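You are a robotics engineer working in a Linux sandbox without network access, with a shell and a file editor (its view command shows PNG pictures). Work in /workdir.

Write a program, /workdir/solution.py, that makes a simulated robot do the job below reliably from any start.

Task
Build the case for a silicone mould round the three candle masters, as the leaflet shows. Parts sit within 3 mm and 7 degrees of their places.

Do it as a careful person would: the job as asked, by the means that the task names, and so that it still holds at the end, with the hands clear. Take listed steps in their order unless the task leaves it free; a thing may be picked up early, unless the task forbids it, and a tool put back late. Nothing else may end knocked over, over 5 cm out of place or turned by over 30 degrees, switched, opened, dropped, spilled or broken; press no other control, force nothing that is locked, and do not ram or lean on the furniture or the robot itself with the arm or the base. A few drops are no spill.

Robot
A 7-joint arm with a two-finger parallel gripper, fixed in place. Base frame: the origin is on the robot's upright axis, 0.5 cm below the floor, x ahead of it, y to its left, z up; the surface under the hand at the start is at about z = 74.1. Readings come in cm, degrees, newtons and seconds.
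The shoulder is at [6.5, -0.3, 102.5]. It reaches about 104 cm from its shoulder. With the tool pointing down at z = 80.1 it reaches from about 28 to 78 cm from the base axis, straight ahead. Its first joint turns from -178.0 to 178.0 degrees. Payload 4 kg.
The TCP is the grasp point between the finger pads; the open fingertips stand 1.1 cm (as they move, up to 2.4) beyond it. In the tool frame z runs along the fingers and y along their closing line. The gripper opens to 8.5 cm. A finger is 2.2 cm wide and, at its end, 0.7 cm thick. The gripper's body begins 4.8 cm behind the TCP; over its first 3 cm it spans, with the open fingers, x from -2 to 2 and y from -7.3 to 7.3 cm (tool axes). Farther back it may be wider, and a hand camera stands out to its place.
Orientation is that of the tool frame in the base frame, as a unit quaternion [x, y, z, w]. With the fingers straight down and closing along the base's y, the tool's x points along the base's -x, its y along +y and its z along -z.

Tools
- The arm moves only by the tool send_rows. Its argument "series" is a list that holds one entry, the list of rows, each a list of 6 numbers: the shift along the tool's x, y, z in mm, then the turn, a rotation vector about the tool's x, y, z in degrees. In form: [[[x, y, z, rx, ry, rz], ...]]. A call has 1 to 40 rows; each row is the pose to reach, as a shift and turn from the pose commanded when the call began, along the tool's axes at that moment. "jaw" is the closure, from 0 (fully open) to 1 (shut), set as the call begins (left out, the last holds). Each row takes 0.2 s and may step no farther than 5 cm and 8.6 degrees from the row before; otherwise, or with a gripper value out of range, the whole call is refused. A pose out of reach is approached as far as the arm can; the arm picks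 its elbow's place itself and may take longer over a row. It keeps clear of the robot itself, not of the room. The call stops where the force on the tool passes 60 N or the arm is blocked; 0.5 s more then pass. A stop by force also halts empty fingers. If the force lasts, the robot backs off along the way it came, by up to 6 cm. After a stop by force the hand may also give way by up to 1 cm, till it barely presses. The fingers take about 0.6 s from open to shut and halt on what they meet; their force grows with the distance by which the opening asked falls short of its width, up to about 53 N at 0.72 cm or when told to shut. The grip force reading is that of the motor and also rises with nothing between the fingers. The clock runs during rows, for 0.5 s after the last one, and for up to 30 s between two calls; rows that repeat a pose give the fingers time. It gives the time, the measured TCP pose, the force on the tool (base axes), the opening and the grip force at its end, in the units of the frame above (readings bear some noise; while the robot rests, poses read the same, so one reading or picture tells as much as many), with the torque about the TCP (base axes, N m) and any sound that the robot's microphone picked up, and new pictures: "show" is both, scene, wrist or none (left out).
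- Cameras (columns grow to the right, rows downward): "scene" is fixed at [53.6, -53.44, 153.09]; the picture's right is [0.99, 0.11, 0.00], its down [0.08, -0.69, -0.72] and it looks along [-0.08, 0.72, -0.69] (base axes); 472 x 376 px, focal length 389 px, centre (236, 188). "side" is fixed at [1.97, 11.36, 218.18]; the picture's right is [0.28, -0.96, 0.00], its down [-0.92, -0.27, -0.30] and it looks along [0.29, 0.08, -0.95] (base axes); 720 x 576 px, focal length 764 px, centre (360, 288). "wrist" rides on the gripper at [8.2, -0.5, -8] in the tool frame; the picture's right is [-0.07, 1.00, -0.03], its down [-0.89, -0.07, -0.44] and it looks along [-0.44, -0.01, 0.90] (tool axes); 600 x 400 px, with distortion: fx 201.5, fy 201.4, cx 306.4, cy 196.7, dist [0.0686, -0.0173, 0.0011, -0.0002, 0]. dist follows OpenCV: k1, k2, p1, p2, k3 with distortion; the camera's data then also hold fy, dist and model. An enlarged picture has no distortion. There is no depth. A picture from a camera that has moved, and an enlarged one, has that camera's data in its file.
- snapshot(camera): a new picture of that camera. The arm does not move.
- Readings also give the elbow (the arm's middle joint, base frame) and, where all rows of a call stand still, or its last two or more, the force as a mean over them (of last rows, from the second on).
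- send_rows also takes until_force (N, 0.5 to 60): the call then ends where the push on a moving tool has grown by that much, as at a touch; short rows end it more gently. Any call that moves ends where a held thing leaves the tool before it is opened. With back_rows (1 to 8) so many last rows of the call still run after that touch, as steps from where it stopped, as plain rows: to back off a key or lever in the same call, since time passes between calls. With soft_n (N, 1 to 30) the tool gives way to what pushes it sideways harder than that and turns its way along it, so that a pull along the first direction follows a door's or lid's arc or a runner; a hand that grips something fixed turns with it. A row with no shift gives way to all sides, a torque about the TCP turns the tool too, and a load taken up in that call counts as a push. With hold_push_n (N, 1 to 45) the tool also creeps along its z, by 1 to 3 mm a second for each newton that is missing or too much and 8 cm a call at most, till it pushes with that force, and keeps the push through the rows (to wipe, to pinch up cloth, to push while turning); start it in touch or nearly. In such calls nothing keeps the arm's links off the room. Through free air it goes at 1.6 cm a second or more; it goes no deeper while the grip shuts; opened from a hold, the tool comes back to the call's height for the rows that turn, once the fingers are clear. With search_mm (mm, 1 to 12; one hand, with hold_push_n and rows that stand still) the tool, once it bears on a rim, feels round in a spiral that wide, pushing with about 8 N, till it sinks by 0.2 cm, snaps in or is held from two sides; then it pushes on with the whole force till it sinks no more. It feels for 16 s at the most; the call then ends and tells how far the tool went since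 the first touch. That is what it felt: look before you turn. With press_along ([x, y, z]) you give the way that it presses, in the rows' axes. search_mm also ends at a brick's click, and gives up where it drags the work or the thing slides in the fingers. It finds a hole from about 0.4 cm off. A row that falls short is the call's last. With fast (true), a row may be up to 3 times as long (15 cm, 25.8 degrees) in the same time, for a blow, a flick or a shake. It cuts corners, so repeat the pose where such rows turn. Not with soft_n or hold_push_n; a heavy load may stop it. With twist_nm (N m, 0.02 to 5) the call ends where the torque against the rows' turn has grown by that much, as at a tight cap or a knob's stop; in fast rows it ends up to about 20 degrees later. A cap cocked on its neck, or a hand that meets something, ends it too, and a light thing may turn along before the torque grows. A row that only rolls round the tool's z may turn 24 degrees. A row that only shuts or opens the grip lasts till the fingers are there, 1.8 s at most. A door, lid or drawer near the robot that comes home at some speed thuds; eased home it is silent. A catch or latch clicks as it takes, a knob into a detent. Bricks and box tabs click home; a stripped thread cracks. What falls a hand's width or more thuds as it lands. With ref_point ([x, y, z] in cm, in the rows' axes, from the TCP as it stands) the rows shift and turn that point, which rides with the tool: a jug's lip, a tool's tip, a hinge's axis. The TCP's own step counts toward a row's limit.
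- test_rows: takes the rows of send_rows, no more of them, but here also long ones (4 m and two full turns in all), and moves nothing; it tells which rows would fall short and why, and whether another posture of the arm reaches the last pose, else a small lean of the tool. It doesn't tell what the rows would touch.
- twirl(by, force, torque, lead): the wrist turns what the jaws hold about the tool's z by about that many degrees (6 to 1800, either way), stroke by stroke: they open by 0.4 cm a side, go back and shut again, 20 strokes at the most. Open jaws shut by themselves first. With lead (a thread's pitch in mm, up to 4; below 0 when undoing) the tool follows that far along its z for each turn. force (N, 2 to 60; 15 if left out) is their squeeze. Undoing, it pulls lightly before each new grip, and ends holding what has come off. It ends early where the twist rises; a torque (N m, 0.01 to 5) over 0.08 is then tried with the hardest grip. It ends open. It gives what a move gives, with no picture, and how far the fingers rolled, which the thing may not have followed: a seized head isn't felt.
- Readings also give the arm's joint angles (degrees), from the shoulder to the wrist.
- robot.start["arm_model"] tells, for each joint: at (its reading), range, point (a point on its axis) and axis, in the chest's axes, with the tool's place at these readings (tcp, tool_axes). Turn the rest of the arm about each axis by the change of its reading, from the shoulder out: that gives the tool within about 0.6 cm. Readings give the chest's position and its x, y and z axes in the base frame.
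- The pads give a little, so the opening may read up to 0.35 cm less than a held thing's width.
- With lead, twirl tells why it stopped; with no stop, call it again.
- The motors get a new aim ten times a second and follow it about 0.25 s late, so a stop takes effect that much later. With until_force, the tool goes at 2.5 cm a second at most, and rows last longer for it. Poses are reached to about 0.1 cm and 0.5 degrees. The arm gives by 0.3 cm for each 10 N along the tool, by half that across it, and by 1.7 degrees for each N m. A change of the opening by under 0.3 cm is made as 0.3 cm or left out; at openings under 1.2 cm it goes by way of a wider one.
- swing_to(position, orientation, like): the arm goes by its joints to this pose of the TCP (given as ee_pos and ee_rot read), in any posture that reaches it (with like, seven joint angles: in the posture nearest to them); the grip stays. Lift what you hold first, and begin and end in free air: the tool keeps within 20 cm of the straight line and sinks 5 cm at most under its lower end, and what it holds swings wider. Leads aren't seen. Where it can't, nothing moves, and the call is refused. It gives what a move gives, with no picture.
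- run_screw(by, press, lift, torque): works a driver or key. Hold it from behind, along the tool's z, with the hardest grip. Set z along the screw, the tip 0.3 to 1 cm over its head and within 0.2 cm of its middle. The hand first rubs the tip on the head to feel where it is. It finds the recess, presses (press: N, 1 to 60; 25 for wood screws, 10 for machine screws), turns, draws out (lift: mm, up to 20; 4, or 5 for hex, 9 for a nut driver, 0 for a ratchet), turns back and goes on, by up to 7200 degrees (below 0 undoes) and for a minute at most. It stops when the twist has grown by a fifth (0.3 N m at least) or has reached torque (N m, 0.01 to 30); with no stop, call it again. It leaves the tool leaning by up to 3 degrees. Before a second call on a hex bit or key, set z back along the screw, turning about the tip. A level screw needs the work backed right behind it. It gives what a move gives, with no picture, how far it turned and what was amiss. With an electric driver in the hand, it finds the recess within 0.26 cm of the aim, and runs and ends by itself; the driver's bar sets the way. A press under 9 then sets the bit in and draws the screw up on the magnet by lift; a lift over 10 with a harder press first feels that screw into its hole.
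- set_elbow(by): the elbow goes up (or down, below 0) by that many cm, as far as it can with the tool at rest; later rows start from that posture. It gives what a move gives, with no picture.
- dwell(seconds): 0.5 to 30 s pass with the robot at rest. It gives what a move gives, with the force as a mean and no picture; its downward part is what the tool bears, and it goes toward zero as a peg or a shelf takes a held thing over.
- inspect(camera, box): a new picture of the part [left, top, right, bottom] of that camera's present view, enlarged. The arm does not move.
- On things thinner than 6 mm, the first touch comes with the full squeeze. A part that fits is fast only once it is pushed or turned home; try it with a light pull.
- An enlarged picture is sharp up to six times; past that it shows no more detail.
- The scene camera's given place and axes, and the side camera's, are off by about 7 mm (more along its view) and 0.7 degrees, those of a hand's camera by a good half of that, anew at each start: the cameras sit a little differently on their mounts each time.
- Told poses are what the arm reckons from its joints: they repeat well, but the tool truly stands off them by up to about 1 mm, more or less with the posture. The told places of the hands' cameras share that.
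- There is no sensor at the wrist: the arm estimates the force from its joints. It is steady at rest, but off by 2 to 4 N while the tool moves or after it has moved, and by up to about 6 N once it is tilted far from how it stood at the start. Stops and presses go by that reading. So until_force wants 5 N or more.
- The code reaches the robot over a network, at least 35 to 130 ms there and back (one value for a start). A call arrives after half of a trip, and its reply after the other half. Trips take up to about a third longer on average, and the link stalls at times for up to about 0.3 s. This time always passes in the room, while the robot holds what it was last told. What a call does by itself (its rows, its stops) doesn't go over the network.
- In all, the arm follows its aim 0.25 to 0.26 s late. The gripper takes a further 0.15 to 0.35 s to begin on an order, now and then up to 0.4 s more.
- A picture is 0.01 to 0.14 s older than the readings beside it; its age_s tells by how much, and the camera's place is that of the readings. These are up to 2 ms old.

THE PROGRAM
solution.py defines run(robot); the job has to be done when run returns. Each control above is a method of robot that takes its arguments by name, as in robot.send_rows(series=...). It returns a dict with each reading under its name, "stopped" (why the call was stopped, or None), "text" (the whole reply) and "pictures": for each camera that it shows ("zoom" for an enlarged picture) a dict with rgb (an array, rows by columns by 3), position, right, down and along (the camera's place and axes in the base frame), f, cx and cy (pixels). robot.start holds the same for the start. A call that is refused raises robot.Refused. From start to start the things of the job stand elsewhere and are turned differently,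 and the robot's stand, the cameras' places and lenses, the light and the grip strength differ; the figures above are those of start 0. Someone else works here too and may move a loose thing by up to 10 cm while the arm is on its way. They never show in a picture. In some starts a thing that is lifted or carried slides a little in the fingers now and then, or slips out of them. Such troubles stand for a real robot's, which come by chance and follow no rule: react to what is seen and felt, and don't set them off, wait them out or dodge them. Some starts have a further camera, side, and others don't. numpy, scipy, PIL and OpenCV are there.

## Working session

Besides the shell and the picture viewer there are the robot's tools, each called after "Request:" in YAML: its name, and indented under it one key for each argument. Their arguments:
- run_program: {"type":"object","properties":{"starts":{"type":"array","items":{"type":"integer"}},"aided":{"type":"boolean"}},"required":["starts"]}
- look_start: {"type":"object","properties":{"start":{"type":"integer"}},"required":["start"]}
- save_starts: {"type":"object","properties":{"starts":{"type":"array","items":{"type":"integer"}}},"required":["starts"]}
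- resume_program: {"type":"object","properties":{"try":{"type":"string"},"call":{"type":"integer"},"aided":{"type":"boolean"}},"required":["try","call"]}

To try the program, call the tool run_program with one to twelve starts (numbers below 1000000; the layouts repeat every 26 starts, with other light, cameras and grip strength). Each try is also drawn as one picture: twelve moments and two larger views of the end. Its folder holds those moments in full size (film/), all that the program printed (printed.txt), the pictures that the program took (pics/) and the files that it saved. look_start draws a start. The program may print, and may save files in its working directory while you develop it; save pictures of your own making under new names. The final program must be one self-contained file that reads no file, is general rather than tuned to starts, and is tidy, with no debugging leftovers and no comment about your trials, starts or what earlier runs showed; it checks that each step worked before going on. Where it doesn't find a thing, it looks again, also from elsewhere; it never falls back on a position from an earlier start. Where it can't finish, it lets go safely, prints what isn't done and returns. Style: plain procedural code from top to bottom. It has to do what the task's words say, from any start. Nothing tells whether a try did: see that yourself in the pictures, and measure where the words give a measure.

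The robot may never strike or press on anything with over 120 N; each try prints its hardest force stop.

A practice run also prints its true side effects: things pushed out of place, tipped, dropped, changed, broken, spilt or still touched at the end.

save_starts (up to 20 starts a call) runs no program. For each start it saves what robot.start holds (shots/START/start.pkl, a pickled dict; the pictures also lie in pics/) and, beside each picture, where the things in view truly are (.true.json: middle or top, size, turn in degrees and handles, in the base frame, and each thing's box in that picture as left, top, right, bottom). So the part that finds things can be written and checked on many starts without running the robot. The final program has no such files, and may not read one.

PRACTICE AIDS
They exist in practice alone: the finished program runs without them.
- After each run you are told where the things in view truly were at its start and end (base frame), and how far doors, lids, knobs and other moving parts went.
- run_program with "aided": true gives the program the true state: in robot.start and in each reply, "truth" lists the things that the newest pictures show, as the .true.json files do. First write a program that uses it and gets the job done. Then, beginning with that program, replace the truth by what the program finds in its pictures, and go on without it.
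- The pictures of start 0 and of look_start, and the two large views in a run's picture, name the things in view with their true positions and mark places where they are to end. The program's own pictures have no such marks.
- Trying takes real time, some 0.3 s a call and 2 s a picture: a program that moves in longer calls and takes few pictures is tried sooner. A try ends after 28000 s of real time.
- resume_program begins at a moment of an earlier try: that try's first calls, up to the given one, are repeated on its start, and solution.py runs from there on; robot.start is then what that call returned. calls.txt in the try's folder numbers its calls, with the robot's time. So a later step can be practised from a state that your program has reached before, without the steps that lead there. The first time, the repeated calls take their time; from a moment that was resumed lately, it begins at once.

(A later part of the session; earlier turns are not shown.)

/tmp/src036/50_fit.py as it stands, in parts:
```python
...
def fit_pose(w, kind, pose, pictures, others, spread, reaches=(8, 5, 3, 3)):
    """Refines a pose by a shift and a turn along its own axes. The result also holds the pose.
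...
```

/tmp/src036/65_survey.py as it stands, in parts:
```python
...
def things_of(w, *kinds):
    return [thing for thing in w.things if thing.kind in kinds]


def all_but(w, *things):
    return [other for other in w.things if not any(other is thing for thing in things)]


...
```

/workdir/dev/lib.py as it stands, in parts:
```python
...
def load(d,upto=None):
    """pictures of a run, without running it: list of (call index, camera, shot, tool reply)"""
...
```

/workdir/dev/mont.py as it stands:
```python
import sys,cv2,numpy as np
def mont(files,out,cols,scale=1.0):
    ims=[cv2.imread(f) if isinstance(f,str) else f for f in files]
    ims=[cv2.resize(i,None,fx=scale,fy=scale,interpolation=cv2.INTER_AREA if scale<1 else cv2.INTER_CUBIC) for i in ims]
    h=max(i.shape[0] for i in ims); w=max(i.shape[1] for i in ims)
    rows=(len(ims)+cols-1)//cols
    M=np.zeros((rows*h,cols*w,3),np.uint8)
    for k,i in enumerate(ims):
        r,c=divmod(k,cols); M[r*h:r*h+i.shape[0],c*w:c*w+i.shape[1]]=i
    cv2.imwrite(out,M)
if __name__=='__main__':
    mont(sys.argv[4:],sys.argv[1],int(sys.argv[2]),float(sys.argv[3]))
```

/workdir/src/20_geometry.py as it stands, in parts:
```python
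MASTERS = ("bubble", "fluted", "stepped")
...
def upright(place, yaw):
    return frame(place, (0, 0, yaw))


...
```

Request:
run_program:
  starts: [299,300,301,302,303,304,305,306,307,308,309,310]
  aided: false

```text
start 299: the program ran to its end; ended at 637 s after 389 calls; force stops 0; side effects: none; picture: runs/036_start299/film.png
truly, at the start (base frame, cm): mould case plate middle [49.3, 33.3, 76.3], turned -171.0 degrees; corner post middle [52.5, 24.9, 79.6], turned -54.0 degrees; corner post middle [48.8, 0.7, 79.6], turned -43.0 degrees; corner post middle [54.6, 9.0, 79.6], turned -59.0 degrees; corner post middle [74.5, -3.9, 79.6], turned -39.0 degrees; bubble candle master middle [21.2, 53.2, 77.8], turned 79.0 degrees; fluted candle master middle [18.4, 46.4, 77.8], turned -158.0 degrees; stepped candle master middle [47.3, 52.8, 77.8], turned -147.0 degrees; long wall panel middle [37.5, 54.2, 79.1], turned 119.0 degrees; short wall panel middle [34.1, 52.3, 79.1], turned 119.0 degrees; tie bar middle [29.4, 38.7, 75.9], turned -63.0 degrees; long wall panel middle [80.3, 14.1, 79.1], turned 119.0 degrees; short wall panel middle [76.8, 12.3, 79.1], turned 119.0 degrees; tie bar middle [59.2, -7.9, 75.9], turned 177.0 degrees; panel block middle [35.8, 53.2, 76.1], turned -61.0 degrees
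truly, at the end (base frame, cm): mould case plate middle [49.4, 33.3, 76.3], turned -171.0 degrees; corner post middle [58.9, 30.5, 80.5], turned -81.0 degrees; corner post middle [57.6, 38.9, 80.5], turned 9.0 degrees; corner post middle [40.0, 36.2, 80.5], turned 9.0 degrees; corner post middle [41.3, 27.8, 80.5], turned 98.0 degrees; bubble candle master middle [44.2, 32.5, 79.5], turned 9.0 degrees; fluted candle master middle [49.5, 33.4, 79.6], turned 99.0 degrees; stepped candle master middle [54.7, 34.2, 79.5], turned -171.0 degrees; long wall panel middle [48.9, 37.5, 80.2], turned 9.0 degrees; short wall panel middle [40.7, 32.0, 80.2], turned 98.0 degrees; tie bar middle [40.6, 32.0, 84.9], turned 8.0 degrees; long wall panel middle [50.1, 29.1, 80.2], turned -171.0 degrees; short wall panel middle [58.3, 34.8, 80.2], turned -82.0 degrees; tie bar middle [58.3, 34.7, 84.9], turned 8.0 degrees; panel block middle [35.8, 53.3, 76.1], turned -61.0 degrees
The case is built.

start 300: the program ran to its end; ended at 769 s after 402 calls; force stops 0; side effects: none; picture: runs/036_start300/film.png
truly, at the start (base frame, cm): mould case plate middle [39.3, 53.6, 76.7], turned -89.0 degrees; corner post middle [35.1, 31.9, 80.0], turned -40.0 degrees; corner post middle [38.6, 27.3, 80.0], turned -34.0 degrees; corner post middle [57.9, 19.3, 80.0], turned -63.0 degrees; corner post middle [59.7, 23.4, 80.0], turned -49.0 degrees; bubble candle master middle [31.0, 80.9, 78.2], turned -38.0 degrees; fluted candle master middle [14.5, 57.6, 78.2], turned 0.0 degrees; stepped candle master middle [3.8, 64.0, 78.2], turned 43.0 degrees; long wall panel middle [23.4, 78.6, 79.5], turned 140.0 degrees; short wall panel middle [20.9, 75.6, 79.5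], turned 140.0 degrees; tie bar middle [13.3, 69.3, 76.3], turned -10.0 degrees; long wall panel middle [58.0, 44.2, 79.5], turned 160.0 degrees; short wall panel middle [56.6, 40.5, 79.5], turned 160.0 degrees; tie bar middle [42.5, 29.5, 76.3], turned 38.0 degrees; panel block middle [22.1, 77.1, 76.5], turned -40.0 degrees
truly, at the end (base frame, cm): mould case plate middle [39.3, 53.6, 76.7], turned -89.0 degrees; corner post middle [35.1, 31.9, 80.0], turned -40.0 degrees; corner post middle [38.6, 27.3, 80.0], turned -34.0 degrees; corner post middle [57.9, 19.3, 80.0], turned -63.0 degrees; corner post middle [59.7, 23.4, 80.0], turned -49.0 degrees; bubble candle master middle [39.3, 59.0, 79.9], turned 1.0 degrees; fluted candle master middle [14.1, 57.9, 78.2], turned -5.0 degrees; stepped candle master middle [3.8, 64.0, 78.2], turned 43.0 degrees; long wall panel middle [23.4, 78.6, 79.5], turned 140.0 degrees; short wall panel middle [20.9, 75.6, 79.5], turned 140.0 degrees; tie bar middle [13.3, 69.3, 76.3], turned -10.0 degrees; long wall panel middle [58.0, 44.2, 79.5], turned 160.0 degrees; short wall panel middle [56.6, 40.5, 79.5], turned 160.0 degrees; tie bar middle [42.5, 29.5, 76.3], turned 38.0 degrees; panel block middle [22.1, 77.1, 76.5], turned -40.0 degrees
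Not in place: fluted master, stepped master, corner post, tie bar, long panel, short panel

start 301: the program ran to its end; ended at 672 s after 396 calls; force stops 0; side effects: none; picture: runs/036_start301/film.png
truly, at the start (base frame, cm): mould case plate middle [37.3, 50.8, 75.6], turned -165.0 degrees; corner post middle [41.0, 28.4, 78.7], turned -54.0 degrees; corner post middle [47.7, 31.3, 78.7], turned -58.0 degrees; corner post middle [44.1, 25.8, 78.7], turned -90.0 degrees; corner post middle [48.8, 20.2, 78.7], turned -37.0 degrees; bubble candle master middle [10.5, 53.7, 77.0], turned 169.0 degrees; fluted candle master middle [2.1, 70.8, 77.0], turned 121.0 degrees; stepped candle master middle [21.9, 38.2, 77.0], turned 118.0 degrees; long wall panel middle [25.5, 70.8, 78.2], turned 109.0 degrees; short wall panel middle [21.5, 69.4, 78.2], turned 109.0 degrees; tie bar middle [-3.7, 80.2, 75.2], turned -146.0 degrees; long wall panel middle [62.4, 36.6, 78.2], turned 132.0 degrees; short wall panel middle [59.3, 33.7, 78.2], turned 132.0 degrees; tie bar middle [74.2, 19.2, 75.2], turned 29.0 degrees; panel block middle [60.8, 35.2, 75.4], turned -48.0 degrees
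truly, at the end (base frame, cm): mould case plate middle [37.3, 50.9, 75.6], turned -165.0 degrees; corner post middle [47.7, 48.9, 79.5], turned -165.0 degrees; corner post middle [26.9, 52.9, 79.5], turned 14.0 degrees; corner post middle [29.2, 44.1, 79.5], turned 14.0 degrees; corner post middle [45.4, 57.7, 79.5], turned 14.0 degrees; bubble candle master middle [31.8, 49.5, 78.6], turned -165.0 degrees; fluted candle master middle [37.3, 50.9, 78.6], turned 15.0 degrees; stepped candle master middle [42.8, 52.3, 78.6], turned 104.0 degrees; long wall panel middle [38.4, 46.5, 79.2], turned 15.0 degrees; short wall panel middle [46.5, 53.3, 79.2], turned 104.0 degrees; tie bar middle [46.5, 53.3, 83.5], turned -166.0 degrees; long wall panel middle [36.1, 55.3, 79.2], turned 15.0 degrees; short wall panel middle [28.1, 48.5, 79.2], turned -76.0 degrees; tie bar middle [28.0, 48.5, 83.5], turned -166.0 degrees; panel block middle [60.8, 35.1, 75.4], turned -48.0 degrees
The case is built.

start 302: the program ran to its end; ended at 695 s after 436 calls; force stops 0; side effects: none; picture: runs/036_start302/film.png
truly, at the start (base frame, cm): mould case plate middle [40.5, 41.7, 71.5], turned 121.0 degrees; corner post middle [53.0, 23.6, 74.3], turned -24.0 degrees; corner post middle [47.8, 21.0, 74.3], turned -41.0 degrees; corner post middle [43.2, 64.2, 74.3], turned -73.0 degrees; corner post middle [58.2, 17.7, 74.3], turned -32.0 degrees; bubble candle master middle [22.9, 49.3, 72.7], turned -113.0 degrees; fluted candle master middle [63.5, 7.6, 72.8], turned 70.0 degrees; stepped candle master middle [58.0, 38.5, 72.7], turned -155.0 degrees; long wall panel middle [32.0, 66.2, 73.9], turned 99.0 degrees; short wall panel middle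 [27.9, 65.5, 73.9], turned 99.0 degrees; tie bar middle [15.7, 62.9, 71.1], turned -4.0 degrees; long wall panel middle [70.0, 22.9, 73.9], turned 130.0 degrees; short wall panel middle [66.8, 20.2, 73.9], turned 130.0 degrees; tie bar middle [36.4, 26.7, 71.1], turned 38.0 degrees; panel block middle [30.0, 65.8, 71.3], turned -81.0 degrees
truly, at the end (base frame, cm): mould case plate middle [40.5, 41.7, 71.5], turned 121.0 degrees; corner post middle [39.5, 52.3, 75.1], turned 31.0 degrees; corner post middle [49.3, 36.0, 75.1], turned -59.0 degrees; corner post middle [31.7, 47.6, 75.1], turned -59.0 degrees; corner post middle [41.6, 31.3, 75.1], turned -59.0 degrees; bubble candle master middle [37.6, 46.6, 74.2], turned -149.0 degrees; fluted candle master middle [40.5, 41.8, 74.3], turned -149.0 degrees; stepped candle master middle [43.4, 36.9, 74.2], turned -59.0 degrees; long wall panel middle [36.6, 39.5, 74.8], turned -59.0 degrees; short wall panel middle [45.4, 33.7, 74.8], turned 31.0 degrees; tie bar middle [35.6, 49.9, 78.8], turned -59.0 degrees; long wall panel middle [44.4, 44.1, 74.8], turned 121.0 degrees; short wall panel middle [35.6, 50.0, 74.8], turned -149.0 degrees; tie bar middle [45.4, 33.7, 78.8], turned -59.0 degrees; panel block middle [29.9, 65.8, 71.3], turned -81.0 degrees
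The case is built.

start 303: the program ran to its end; ended at 648 s after 399 calls; force stops 0; side effects: none; picture: runs/036_start303/film.png
truly, at the start (base frame, cm): mould case plate middle [43.2, 44.4, 80.4], turned -160.0 degrees; corner post middle [35.6, 20.2, 83.8], turned -64.0 degrees; corner post middle [51.3, 19.1, 83.8], turned -6.0 degrees; corner post middle [17.9, 49.2, 83.8], turned -6.0 degrees; corner post middle [14.4, 56.1, 83.8], turned -70.0 degrees; bubble candle master middle [48.4, 9.8, 81.9], turned 59.0 degrees; fluted candle master middle [55.2, 9.2, 82.0], turned 168.0 degrees; stepped candle master middle [-2.0, 74.2, 81.9], turned 50.0 degrees; long wall panel middle [30.8, 66.4, 83.3], turned 148.0 degrees; short wall panel middle [28.5, 62.7, 83.3], turned 148.0 degrees; tie bar middle [4.4, 62.1, 80.0], turned -142.0 degrees; long wall panel middle [57.7, 28.6, 83.3], turned 135.0 degrees; short wall panel middle [54.6, 25.4, 83.3], turned 135.0 degrees; tie bar middle [72.8, 9.8, 80.0], turned 41.0 degrees; panel block middle [56.1, 27.0, 80.2], turned -45.0 degrees
truly, at the end (base frame, cm): mould case plate middle [43.2, 44.4, 80.4], turned -160.0 degrees; corner post middle [51.0, 52.3, 84.7], turned -70.0 degrees; corner post middle [32.1, 45.5, 84.7], turned 110.0 degrees; corner post middle [54.2, 43.3, 84.7], turned -70.0 degrees; corner post middle [35.4, 36.5, 84.7], turned -70.0 degrees; bubble candle master middle [37.5, 42.4, 83.7], turned 110.0 degrees; fluted candle master middle [43.2, 44.4, 83.7], turned -159.0 degrees; stepped candle master middle [48.8, 46.5, 83.7], turned -70.0 degrees; long wall panel middle [44.8, 39.9, 84.4], turned 20.0 degrees; short wall panel middle [52.6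, 47.8, 84.4], turned 110.0 degrees; tie bar middle [33.7, 41.0, 89.1], turned -160.0 degrees; long wall panel middle [41.6, 48.9, 84.4], turned -160.0 degrees; short wall panel middle [33.7, 41.0, 84.4], turned 110.0 degrees; tie bar middle [52.6, 47.9, 89.1], turned -160.0 degrees; panel block middle [56.1, 26.9, 80.2], turned -45.0 degrees
The case is built.

start 304: the program ran to its end; ended at 599 s after 387 calls; force stops 0; side effects: none; picture: runs/036_start304/film.png
truly, at the start (base frame, cm): mould case plate middle [42.0, 45.0, 68.4], turned 157.0 degrees; corner post middle [56.2, 35.5, 71.3], turned -48.0 degrees; corner post middle [27.4, 34.6, 71.3], turned -35.0 degrees; corner post middle [50.7, 19.3, 71.3], turned -22.0 degrees; corner post middle [68.4, 24.2, 71.3], turned -42.0 degrees; bubble candle master middle [25.3, 39.7, 69.7], turned 40.0 degrees; fluted candle master middle [61.3, 28.0, 69.7], turned 157.0 degrees; stepped candle master middle [15.1, 66.9, 69.7], turned 61.0 degrees; long wall panel middle [29.5, 75.5, 70.9], turned 137.0 degrees; short wall panel middle [26.6, 72.4, 70.9], turned 137.0 degrees; tie bar middle [1.3, 59.5, 68.1], turned -146.0 degrees; long wall panel middle [70.9, 39.2, 70.9], turned 144.0 degrees; short wall panel middle [68.4, 35.8, 70.9], turned 144.0 degrees; tie bar middle [41.5, 31.0, 68.1], turned -137.0 degrees; panel block middle [69.6, 37.5, 68.2], turned -36.0 degrees
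truly, at the end (base frame, cm): mould case plate middle [42.0, 45.0, 68.4], turned 157.0 degrees; corner post middle [49.1, 37.0, 72.1], turned -23.0 degrees; corner post middle [52.7, 45.4, 72.1], turned -23.0 degrees; corner post middle [35.0, 53.0, 72.1], turned -23.0 degrees; corner post middle [31.3, 44.6, 72.1], turned -24.0 degrees; bubble candle master middle [36.7, 47.3, 71.2], turned 157.0 degrees; fluted candle master middle [42.0, 45.0, 71.3], turned 157.0 degrees; stepped candle master middle [47.3, 42.7, 71.2], turned -23.0 degrees; long wall panel middle [40.1, 40.8, 71.8], turned -23.0 degrees; short wall panel middle [50.9, 41.2, 71.8], turned 67.0 degrees; tie bar middle [50.9, 41.2, 75.9], turned 157.0 degrees; long wall panel middle [43.8, 49.2, 71.8], turned 157.0 degrees; short wall panel middle [33.2, 48.9, 71.8], turned -113.0 degrees; tie bar middle [33.1, 48.9, 75.9], turned -23.0 degrees; panel block middle [28.0, 73.9, 68.2], turned -43.0 degrees
The case is built.

start 305: the program ran to its end; ended at 590 s after 384 calls; force stops 0; side effects: none; picture: runs/036_start305/film.png
truly, at the start (base frame, cm): mould case plate middle [49.6, 18.8, 76.3], turned 39.0 degrees; corner post middle [40.6, -1.8, 79.3], turned -40.0 degrees; corner post middle [47.5, -3.6, 79.3], turned -107.0 degrees; corner post middle [45.4, -9.6, 79.3], turned -77.0 degrees; corner post middle [44.3, -16.3, 79.3], turned -116.0 degrees; bubble candle master middle [39.2, 36.1, 77.6], turned 107.0 degrees; fluted candle master middle [56.2, 51.2, 77.7], turned 38.0 degrees; stepped candle master middle [30.3, 71.3, 77.6], turned -70.0 degrees; long wall panel middle [47.2, 49.2, 78.9], turned 117.0 degrees; short wall panel middle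 [43.2, 47.2, 78.9], turned 117.0 degrees; tie bar middle [31.2, 40.7, 75.9], turned 104.0 degrees; long wall panel middle [63.8, -5.4, 78.9], turned 132.0 degrees; short wall panel middle [60.5, -8.4, 78.9], turned 132.0 degrees; tie bar middle [50.8, -23.9, 75.9], turned -25.0 degrees; panel block middle [62.2, -6.9, 76.1], turned -48.0 degrees; leaflet middle [78.9, 28.6, 87.8], turned -76.0 degrees
truly, at the end (base frame, cm): mould case plate middle [49.6, 18.8, 76.3], turned 39.0 degrees; corner post middle [44.8, 8.7, 80.1], turned 39.0 degrees; corner post middle [54.4, 29.0, 80.1], turned -51.0 degrees; corner post middle [60.5, 21.5, 80.1], turned -51.0 degrees; corner post middle [38.7, 16.2, 80.1], turned -51.0 degrees; bubble candle master middle [54.3, 22.7, 79.2], turned 129.0 degrees; fluted candle master middle [49.6, 18.9, 79.3], turned 39.0 degrees; stepped candle master middle [44.9, 15.1, 79.2], turned 39.0 degrees; long wall panel middle [46.6, 22.6, 79.9], turned 39.0 degrees; short wall panel middle [41.7, 12.4, 79.9], turned 129.0 degrees; tie bar middle [57.5, 25.3, 84.1], turned 39.0 degrees; long wall panel middle [52.6, 15.1, 79.9], turned -141.0 degrees; short wall panel middle [57.5, 25.3, 79.9], turned 129.0 degrees; tie bar middle [41.8, 12.4, 84.1], turned 39.0 degrees; panel block middle [62.2, -6.9, 76.1], turned -48.0 degrees; leaflet middle [78.9, 28.6, 87.8], turned -76.0 degrees
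The case is built.

start 306: the program ran to its end; ended at 601 s after 397 calls; force stops 0; side effects: none; picture: runs/036_start306/film.png
truly, at the start (base frame, cm): mould case plate middle [47.8, 37.1, 66.5], turned 132.0 degrees; corner post middle [59.2, 15.4, 69.1], turned -88.0 degrees; corner post middle [47.1, 14.2, 69.1], turned -47.0 degrees; corner post middle [62.1, 11.6, 69.1], turned -49.0 degrees; corner post middle [58.7, 8.5, 69.1], turned -46.0 degrees; bubble candle master middle [57.3, 59.3, 67.7], turned -11.0 degrees; fluted candle master middle [30.0, 57.2, 67.7], turned 37.0 degrees; stepped candle master middle [30.9, 48.2, 67.7], turned 180.0 degrees; long wall panel middle [39.9, 68.8, 68.7], turned 141.0 degrees; short wall panel middle [37.0, 65.3, 68.7], turned 141.0 degrees; tie bar middle [22.6, 65.4, 66.2], turned -95.0 degrees; long wall panel middle [72.0, 17.4, 68.7], turned 125.0 degrees; short wall panel middle [68.3, 14.8, 68.7], turned 125.0 degrees; tie bar middle [58.2, 3.8, 66.2], turned 117.0 degrees
truly, at the end (base frame, cm): mould case plate middle [47.8, 37.1, 66.5], turned 132.0 degrees; corner post middle [37.4, 41.6, 69.7], turned -49.0 degrees; corner post middle [58.2, 32.7, 69.7], turned -50.0 degrees; corner post middle [50.9, 26.3, 69.7], turned 42.0 degrees; corner post middle [44.7, 48.1, 69.7], turned -48.0 degrees; bubble candle master middle [43.8, 41.7, 69.0], turned -48.0 degrees; fluted candle master middle [47.8, 37.2, 69.0], turned 131.0 degrees; stepped candle master middle [51.9, 32.6, 69.0], turned 41.0 degrees; long wall panel middle [44.2, 33.9, 69.5], turned -49.0 degrees; short wall panel middle [54.5, 29.5, 69.5], turned 42.0 degrees; tie bar middle [54.6, 29.5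, 73.1], turned -49.0 degrees; long wall panel middle [51.5, 40.4, 69.5], turned 132.0 degrees; short wall panel middle [41.0, 44.9, 69.5], turned -138.0 degrees; tie bar middle [41.0, 44.9, 73.1], turned 131.0 degrees
The case is built.

start 307: the program ran to its end; ended at 679 s after 413 calls; force stops 0; side effects: none; picture: runs/036_start307/film.png
truly, at the start (base frame, cm): mould case plate middle [44.9, 33.0, 78.0], turned 107.0 degrees; corner post middle [43.3, 14.3, 81.2], turned -53.0 degrees; corner post middle [51.2, 7.4, 81.2], turned -35.0 degrees; corner post middle [45.4, 7.8, 81.2], turned -70.0 degrees; corner post middle [59.6, 7.3, 81.2], turned -15.0 degrees; bubble candle master middle [19.2, 80.3, 79.4], turned 55.0 degrees; fluted candle master middle [40.1, 59.6, 79.5], turned 24.0 degrees; stepped candle master middle [5.9, 63.8, 79.4], turned 22.0 degrees; long wall panel middle [30.2, 57.2, 80.7], turned 119.0 degrees; short wall panel middle [26.6, 55.2, 80.7], turned 119.0 degrees; tie bar middle [15.9, 50.9, 77.6], turned -140.0 degrees; long wall panel middle [63.7, 16.0, 80.7], turned 153.0 degrees; short wall panel middle [61.8, 12.3, 80.7], turned 153.0 degrees; tie bar middle [70.3, 30.5, 77.6], turned 21.0 degrees; panel block middle [62.7, 14.2, 77.8], turned -27.0 degrees
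truly, at the end (base frame, cm): mould case plate middle [44.9, 33.0, 78.0], turned 107.0 degrees; corner post middle [51.9, 25.4, 82.0], turned 17.0 degrees; corner post middle [43.5, 22.8, 82.0], turned 17.0 degrees; corner post middle [46.5, 43.2, 82.0], turned -73.0 degrees; corner post middle [38.0, 40.6, 82.0], turned -73.0 degrees; bubble candle master middle [43.3, 38.4, 81.1], turned 17.0 degrees; fluted candle master middle [45.0, 33.0, 81.1], turned 107.0 degrees; stepped candle master middle [46.5, 27.7, 81.1], turned 107.0 degrees; long wall panel middle [40.7, 31.7, 81.7], turned 107.0 degrees; short wall panel middle [47.7, 24.1, 81.7], turned 17.0 degrees; tie bar middle [42.2, 41.9, 86.2], turned 107.0 degrees; long wall panel middle [49.2, 34.4, 81.7], turned -73.0 degrees; short wall panel middle [42.2, 41.9, 81.7], turned 17.0 degrees; tie bar middle [47.7, 24.1, 86.2], turned -73.0 degrees; panel block middle [28.3, 56.2, 77.8], turned -61.0 degrees
The case is built.

start 308: the program ran to its end; ended at 604 s after 401 calls; force stops 0; side effects: none; picture: runs/036_start308/film.png
truly, at the start (base frame, cm): mould case plate middle [46.8, 20.4, 85.9], turned -136.0 degrees; corner post middle [52.4, 7.1, 89.4], turned -27.0 degrees; corner post middle [20.6, 43.2, 89.4], turned -57.0 degrees; corner post middle [57.1, -0.5, 89.4], turned -82.0 degrees; corner post middle [40.1, 32.7, 89.4], turned -87.0 degrees; bubble candle master middle [44.3, 56.9, 87.5], turned 118.0 degrees; fluted candle master middle [69.8, -6.5, 87.5], turned -133.0 degrees; stepped candle master middle [58.6, 5.8, 87.5], turned 164.0 degrees; long wall panel middle [30.8, 56.8, 88.9], turned 128.0 degrees; short wall panel middle [27.0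, 53.8, 88.9], turned 128.0 degrees; tie bar middle [14.9, 54.0, 85.5], turned 10.0 degrees; long wall panel middle [73.5, 8.0, 88.9], turned 140.0 degrees; short wall panel middle [70.4, 4.4, 88.9], turned 140.0 degrees; tie bar middle [88.2, 18.4, 85.5], turned 58.0 degrees
truly, at the end (base frame, cm): mould case plate middle [46.8, 20.4, 85.9], turned -136.0 degrees; corner post middle [58.1, 24.3, 90.3], turned 44.0 degrees; corner post middle [42.6, 9.2, 90.3], turned -46.0 degrees; corner post middle [50.9, 31.7, 90.3], turned -46.0 degrees; corner post middle [35.4, 16.5, 90.3], turned -46.0 degrees; bubble candle master middle [51.4, 24.9, 89.3], turned 134.0 degrees; fluted candle master middle [46.7, 20.4, 89.4], turned -46.0 degrees; stepped candle master middle [42.1, 15.8, 89.3], turned -136.0 degrees; long wall panel middle [50.3, 16.8, 90.0], turned 44.0 degrees; short wall panel middle [54.5, 28.0, 90.0], turned -46.0 degrees; tie bar middle [54.6, 28.0, 95.0], turned -136.0 degrees; long wall panel middle [43.2, 24.1, 90.0], turned -136.0 degrees; short wall panel middle [39.0, 12.9, 90.0], turned 134.0 degrees; tie bar middle [39.0, 12.8, 95.0], turned 44.0 degrees
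The case is built.

start 309: the program ran to its end; ended at 685 s after 421 calls; force stops 0; side effects: none; picture: runs/036_start309/film.png
truly, at the start (base frame, cm): mould case plate middle [49.7, 4.3, 75.9], turned 134.0 degrees; corner post middle [47.0, -13.0, 78.8], turned -81.0 degrees; corner post middle [56.9, -20.0, 78.8], turned -64.0 degrees; corner post middle [46.5, -22.7, 78.8], turned -48.0 degrees; corner post middle [54.6, -31.8, 78.8], turned -50.0 degrees; bubble candle master middle [44.1, 60.3, 77.2], turned 27.0 degrees; fluted candle master middle [32.0, 47.9, 77.2], turned -49.0 degrees; stepped candle master middle [45.0, 31.4, 77.2], turned -48.0 degrees; long wall panel middle [66.7, 38.0, 78.4], turned 64.0 degrees; short wall panel middle [62.2, 40.1, 78.4], turned 64.0 degrees; tie bar middle [46.6, 45.0, 75.5], turned -76.0 degrees; long wall panel middle [71.2, -20.2, 78.4], turned 84.0 degrees; short wall panel middle [66.3, -19.7, 78.4], turned 84.0 degrees; tie bar middle [88.3, -24.7, 75.5], turned 178.0 degrees; panel block middle [64.5, 39.0, 75.7], turned -116.0 degrees
truly, at the end (base frame, cm): mould case plate middle [49.7, 4.3, 75.9], turned 134.0 degrees; corner post middle [61.4, -0.1, 79.5], turned -47.0 degrees; corner post middle [53.7, -7.6, 79.5], turned -46.0 degrees; corner post middle [45.8, 16.2, 79.5], turned 43.0 degrees; corner post middle [38.0, 8.8, 79.5], turned 43.0 degrees; bubble candle master middle [45.1, 9.2, 78.7], turned 44.0 degrees; fluted candle master middle [49.8, 4.3, 78.7], turned -137.0 degrees; stepped candle master middle [54.4, -0.6, 78.7], turned -136.0 degrees; long wall panel middle [45.9, 0.5, 79.3], turned -46.0 degrees; short wall panel middle [57.6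, -3.8, 79.3], turned 44.0 degrees; tie bar middle [41.9, 12.5, 83.4], turned -46.0 degrees; long wall panel middle [53.6, 8.0, 79.3], turned 134.0 degrees; short wall panel middle [42.0, 12.5, 79.3], turned -136.0 degrees; tie bar middle [57.6, -3.9, 83.4], turned -46.0 degrees; panel block middle [64.5, 39.1, 75.7], turned -116.0 degrees
The case is built.

start 310: the program ran to its end; ended at 610 s after 400 calls; force stops 0; side effects: none; picture: runs/036_start310/film.png
truly, at the start (base frame, cm): mould case plate middle [49.9, 34.7, 67.2], turned 133.0 degrees; corner post middle [44.7, 9.0, 69.8], turned -49.0 degrees; corner post middle [53.8, 14.7, 69.8], turned -46.0 degrees; corner post middle [56.3, 9.8, 69.8], turned -79.0 degrees; corner post middle [63.9, -3.4, 69.8], turned -67.0 degrees; bubble candle master middle [30.5, 29.0, 68.4], turned 25.0 degrees; fluted candle master middle [43.5, 22.3, 68.4], turned 135.0 degrees; stepped candle master middle [22.9, 39.3, 68.4], turned 167.0 degrees; long wall panel middle [30.3, 55.3, 69.4], turned 132.0 degrees; short wall panel middle [27.0, 52.4, 69.4], turned 132.0 degrees; tie bar middle [30.4, 77.0, 66.8], turned -151.0 degrees; long wall panel middle [75.2, 20.0, 69.4], turned 112.0 degrees; short wall panel middle [71.2, 18.4, 69.4], turned 112.0 degrees; tie bar middle [69.7, -9.0, 66.8], turned -60.0 degrees; panel block middle [28.6, 53.8, 67.0], turned -48.0 degrees
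truly, at the end (base frame, cm): mould case plate middle [50.0, 34.7, 67.2], turned 133.0 degrees; corner post middle [60.2, 30.6, 70.5], turned -47.0 degrees; corner post middle [46.8, 45.1, 70.5], turned 43.0 degrees; corner post middle [53.2, 24.2, 70.5], turned -47.0 degrees; corner post middle [39.9, 38.8, 70.5], turned -47.0 degrees; bubble candle master middle [46.0, 39.0, 69.7], turned 43.0 degrees; fluted candle master middle [50.0, 34.7, 69.8], turned 43.0 degrees; stepped candle master middle [53.9, 30.3, 69.7], turned 43.0 degrees; long wall panel middle [53.5, 37.8, 70.3], turned 133.0 degrees; short wall panel middle [43.4, 42.0, 70.3], turned 42.0 degrees; tie bar middle [56.7, 27.4, 74.0], turned 132.0 degrees; long wall panel middle [46.6, 31.5, 70.3], turned 133.0 degrees; short wall panel middle [56.7, 27.4, 70.3], turned -138.0 degrees; tie bar middle [43.4, 42.0, 74.0], turned -48.0 degrees; panel block middle [28.6, 53.8, 67.0], turned -48.0 degrees
The case is built.
```

```bash
cd /workdir; sed -n 50,175p runs/036_start300/calls.txt | awk '{printf "%s:%s:%s ", $1,$2,substr($4,1,4)}'; echo; ls runs/036_start300/pics | head -5; ls runs/036_start300/pics | wc -l; awk '$4=="inspect"{n++; if(n>30 && n<75) printf "%d=c%d ",n,$1}' runs/036_start300/calls.txt
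```

```text
50:101.6:insp 51:101.7:insp 52:101.8:insp 53:102.0:insp 54:102.1:insp 55:108.3:swin 56:108.4:insp 57:108.5:insp 58:110.9:send 59:116.8:send 60:116.9:insp 61:119.5:send 62:122.1:send 63:122.3:insp 64:122.4:insp 65:123.7:send 66:128.6:swin 67:132.9:send 68:133.0:insp 69:133.2:insp 70:133.3:insp 71:134.5:send 72:136.1:send 73:136.2:insp 74:136.3:insp 75:138.8:send 76:140.3:send 77:142.8:send 78:142.9:insp 79:143.0:insp 80:147.9:swin 81:148.0:insp 82:148.2:insp 83:150.7:send 84:156.6:send 85:156.7:insp 86:158.9:send 87:161.1:send 88:163.6:send 89:165.8:send 90:169.1:swin 91:169.2:insp 92:171.9:swin 93:172.0:insp 94:174.8:swin 95:174.9:insp 96:175.4:insp 97:185.1:swin 98:185.2:insp 99:185.3:insp 100:187.7:send 101:193.5:send 102:193.6:insp 103:196.0:send 104:198.2:send 105:200.7:send 106:203.1:send 107:210.9:swin 108:211.1:insp 109:213.6:swin 110:213.7:insp 111:216.5:swin 112:216.6:insp 113:217.1:insp 114:219.6:swin 115:219.7:insp 116:219.9:insp 117:222.2:send 118:228.0:send 119:228.1:insp 120:230.3:send 121:232.6:send 122:235.0:send 123:237.2:send 124:240.0:swin 125:240.1:insp 126:242.7:swin 127:242.8:insp 128:245.6:swin 129:245.7:insp 130:246.1:insp 131:260.2:swin 132:260.3:insp 133:260.4:insp 134:262.8:send 135:268.5:send 136:268.6:insp 137:270.9:send 138:272.9:send 139:275.4:send 140:277.6:send 141:289.8:swin 142:289.9:insp 143:292.5:swin 144:292.6:insp 145:295.3:swin 146:295.5:insp 147:295.9:insp 148:301.1:swin 149:301.2:insp 150:301.3:insp 151:303.7:send 152:309.4:send 153:309.5:insp 154:312.0:send 155:314.2:send 156:316.6:send 157:318.9:send 158:322.1:swin 159:322.2:insp 160:324.8:swin 161:324.9:insp 162:327.7:swin 163:327.8:insp 164:328.3:insp 165:338.1:swin 166:338.2:insp 167:338.3:insp 168:340.7:send 169:346.4:send 170:346.5:insp 171:348.8:send 172:351.1:send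 173:353.4:send 174:355.6:send 175:363.5:swin 
000_scene.json
000_scene.png
000_side.json
000_side.png
000_wrist.json
314
31=c56 32=c57 33=c60 34=c63 35=c64 36=c68 37=c69 38=c70 39=c73 40=c74 41=c78 42=c79 43=c81 44=c82 45=c85 46=c91 47=c93 48=c95 49=c96 50=c98 51=c99 52=c102 53=c108 54=c110 55=c112 56=c113 57=c115 58=c116 59=c119 60=c125 61=c127 62=c129 63=c130 64=c132 65=c133 66=c136 67=c142 68=c144 69=c146 70=c147 71=c149 72=c150 73=c153 74=c159 
```

View /workdir/runs/036_start300/film.png

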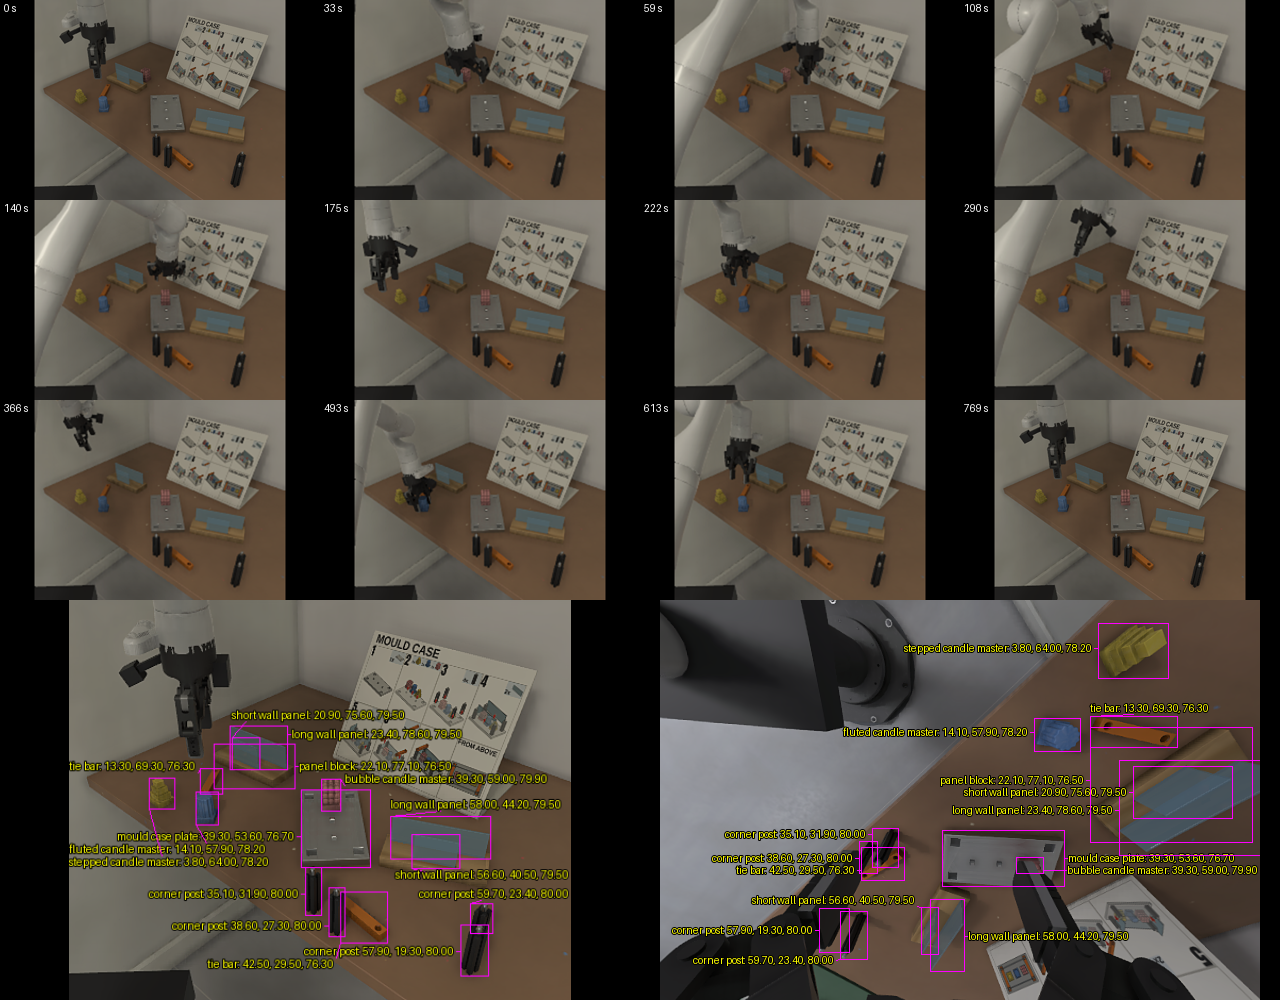

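```bash
cd /workdir; ls runs/036_start300/pics | grep zoom.png | sed -n '40,60p' | tr '\n' ' '; P=runs/036_start300/pics; F=($(ls $P/*_zoom.png)); python3 dev/mont.py pics/m1.png 3 0.4 ${F[42]} ${F[43]} ${F[44]} ${F[51]} ${F[58]} ${F[65]}
```

```text
092_zoom.png 097_zoom.png 098_zoom.png 101_zoom.png 102_zoom.png 106_zoom.png 113_zoom.png 115_zoom.png 118_zoom.png 122_zoom.png 125_zoom.png 126_zoom.png 129_zoom.png 137_zoom.png 139_zoom.png 141_zoom.png 145_zoom.png 147_zoom.png 148_zoom.png 152_zoom.png 159_zoom.png 
```

View /workdir/pics/m1.png

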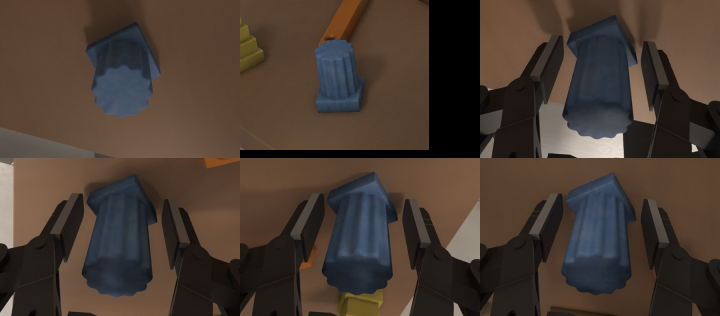

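```bash
cd /workdir; cat > dev/t41.py <<'E'
# share of the true pose against twisted ones, in the first confirm of each kind
from lib import *
import re,collections
R=collections.defaultdict(list)
for d in sorted(sum([glob.glob('runs/%s_start*'%r) for r in sys.argv[1:]],[])):
    w,pic,out,log=load(d); vars(w).update(pickle.load(open(d+'/w0.pkl','rb'))); w.held=None; L=open(d+'/log.txt').read()
    for k in MASTERS+('post',):
        n=int(re.findall(r'\[(\d+)\] confirm '+k,L)[0]); P=[pic(j) for j in range(len(out)) if out[j][0] in(n-2,n-1)]
        if len(P)<2: continue
        t=min(things_of(w,k),key=lambda t:norm((t.pose-P[0].tool)[:2,3])); row=[]
        for tw in (0,30,-30):
            r=fit_pose(w,k,t.pose@upright((0,0,0),tw),P,all_but(w,t),(.5,.5,.05,.4,.4,5),(6,4,3)); row+=[r.share,r.values[5]+tw]
        R[k].append(row)
for k,v in R.items():
    v=np.array(v); bad=np.maximum(v[:,2]*(abs(v[:,3])>10),v[:,4]*(abs(v[:,5])>10))
    print(k,len(v),'true',np.percentile(v[:,0],[0,5,50]),'twisted',np.percentile(bad,[50,90,100]),'margin',np.percentile(v[:,0]-bad,[0,5,50]))
E
python3 dev/t41.py 029 030 032 034 035
```

```text
bubble 60 true [0.88 0.91 0.97] twisted [0.42 0.5  0.54] margin [0.36 0.43 0.54]
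fluted 60 true [0.79 0.83 0.91] twisted [0.64 0.72 0.74] margin [0.11 0.16 0.25]
stepped 60 true [0.78 0.95 0.99] twisted [0.47 0.56 0.6 ] margin [0.33 0.39 0.51]
post 60 true [0.78 0.86 0.96] twisted [0.45 0.57 0.64] margin [0.28 0.35 0.49]
```

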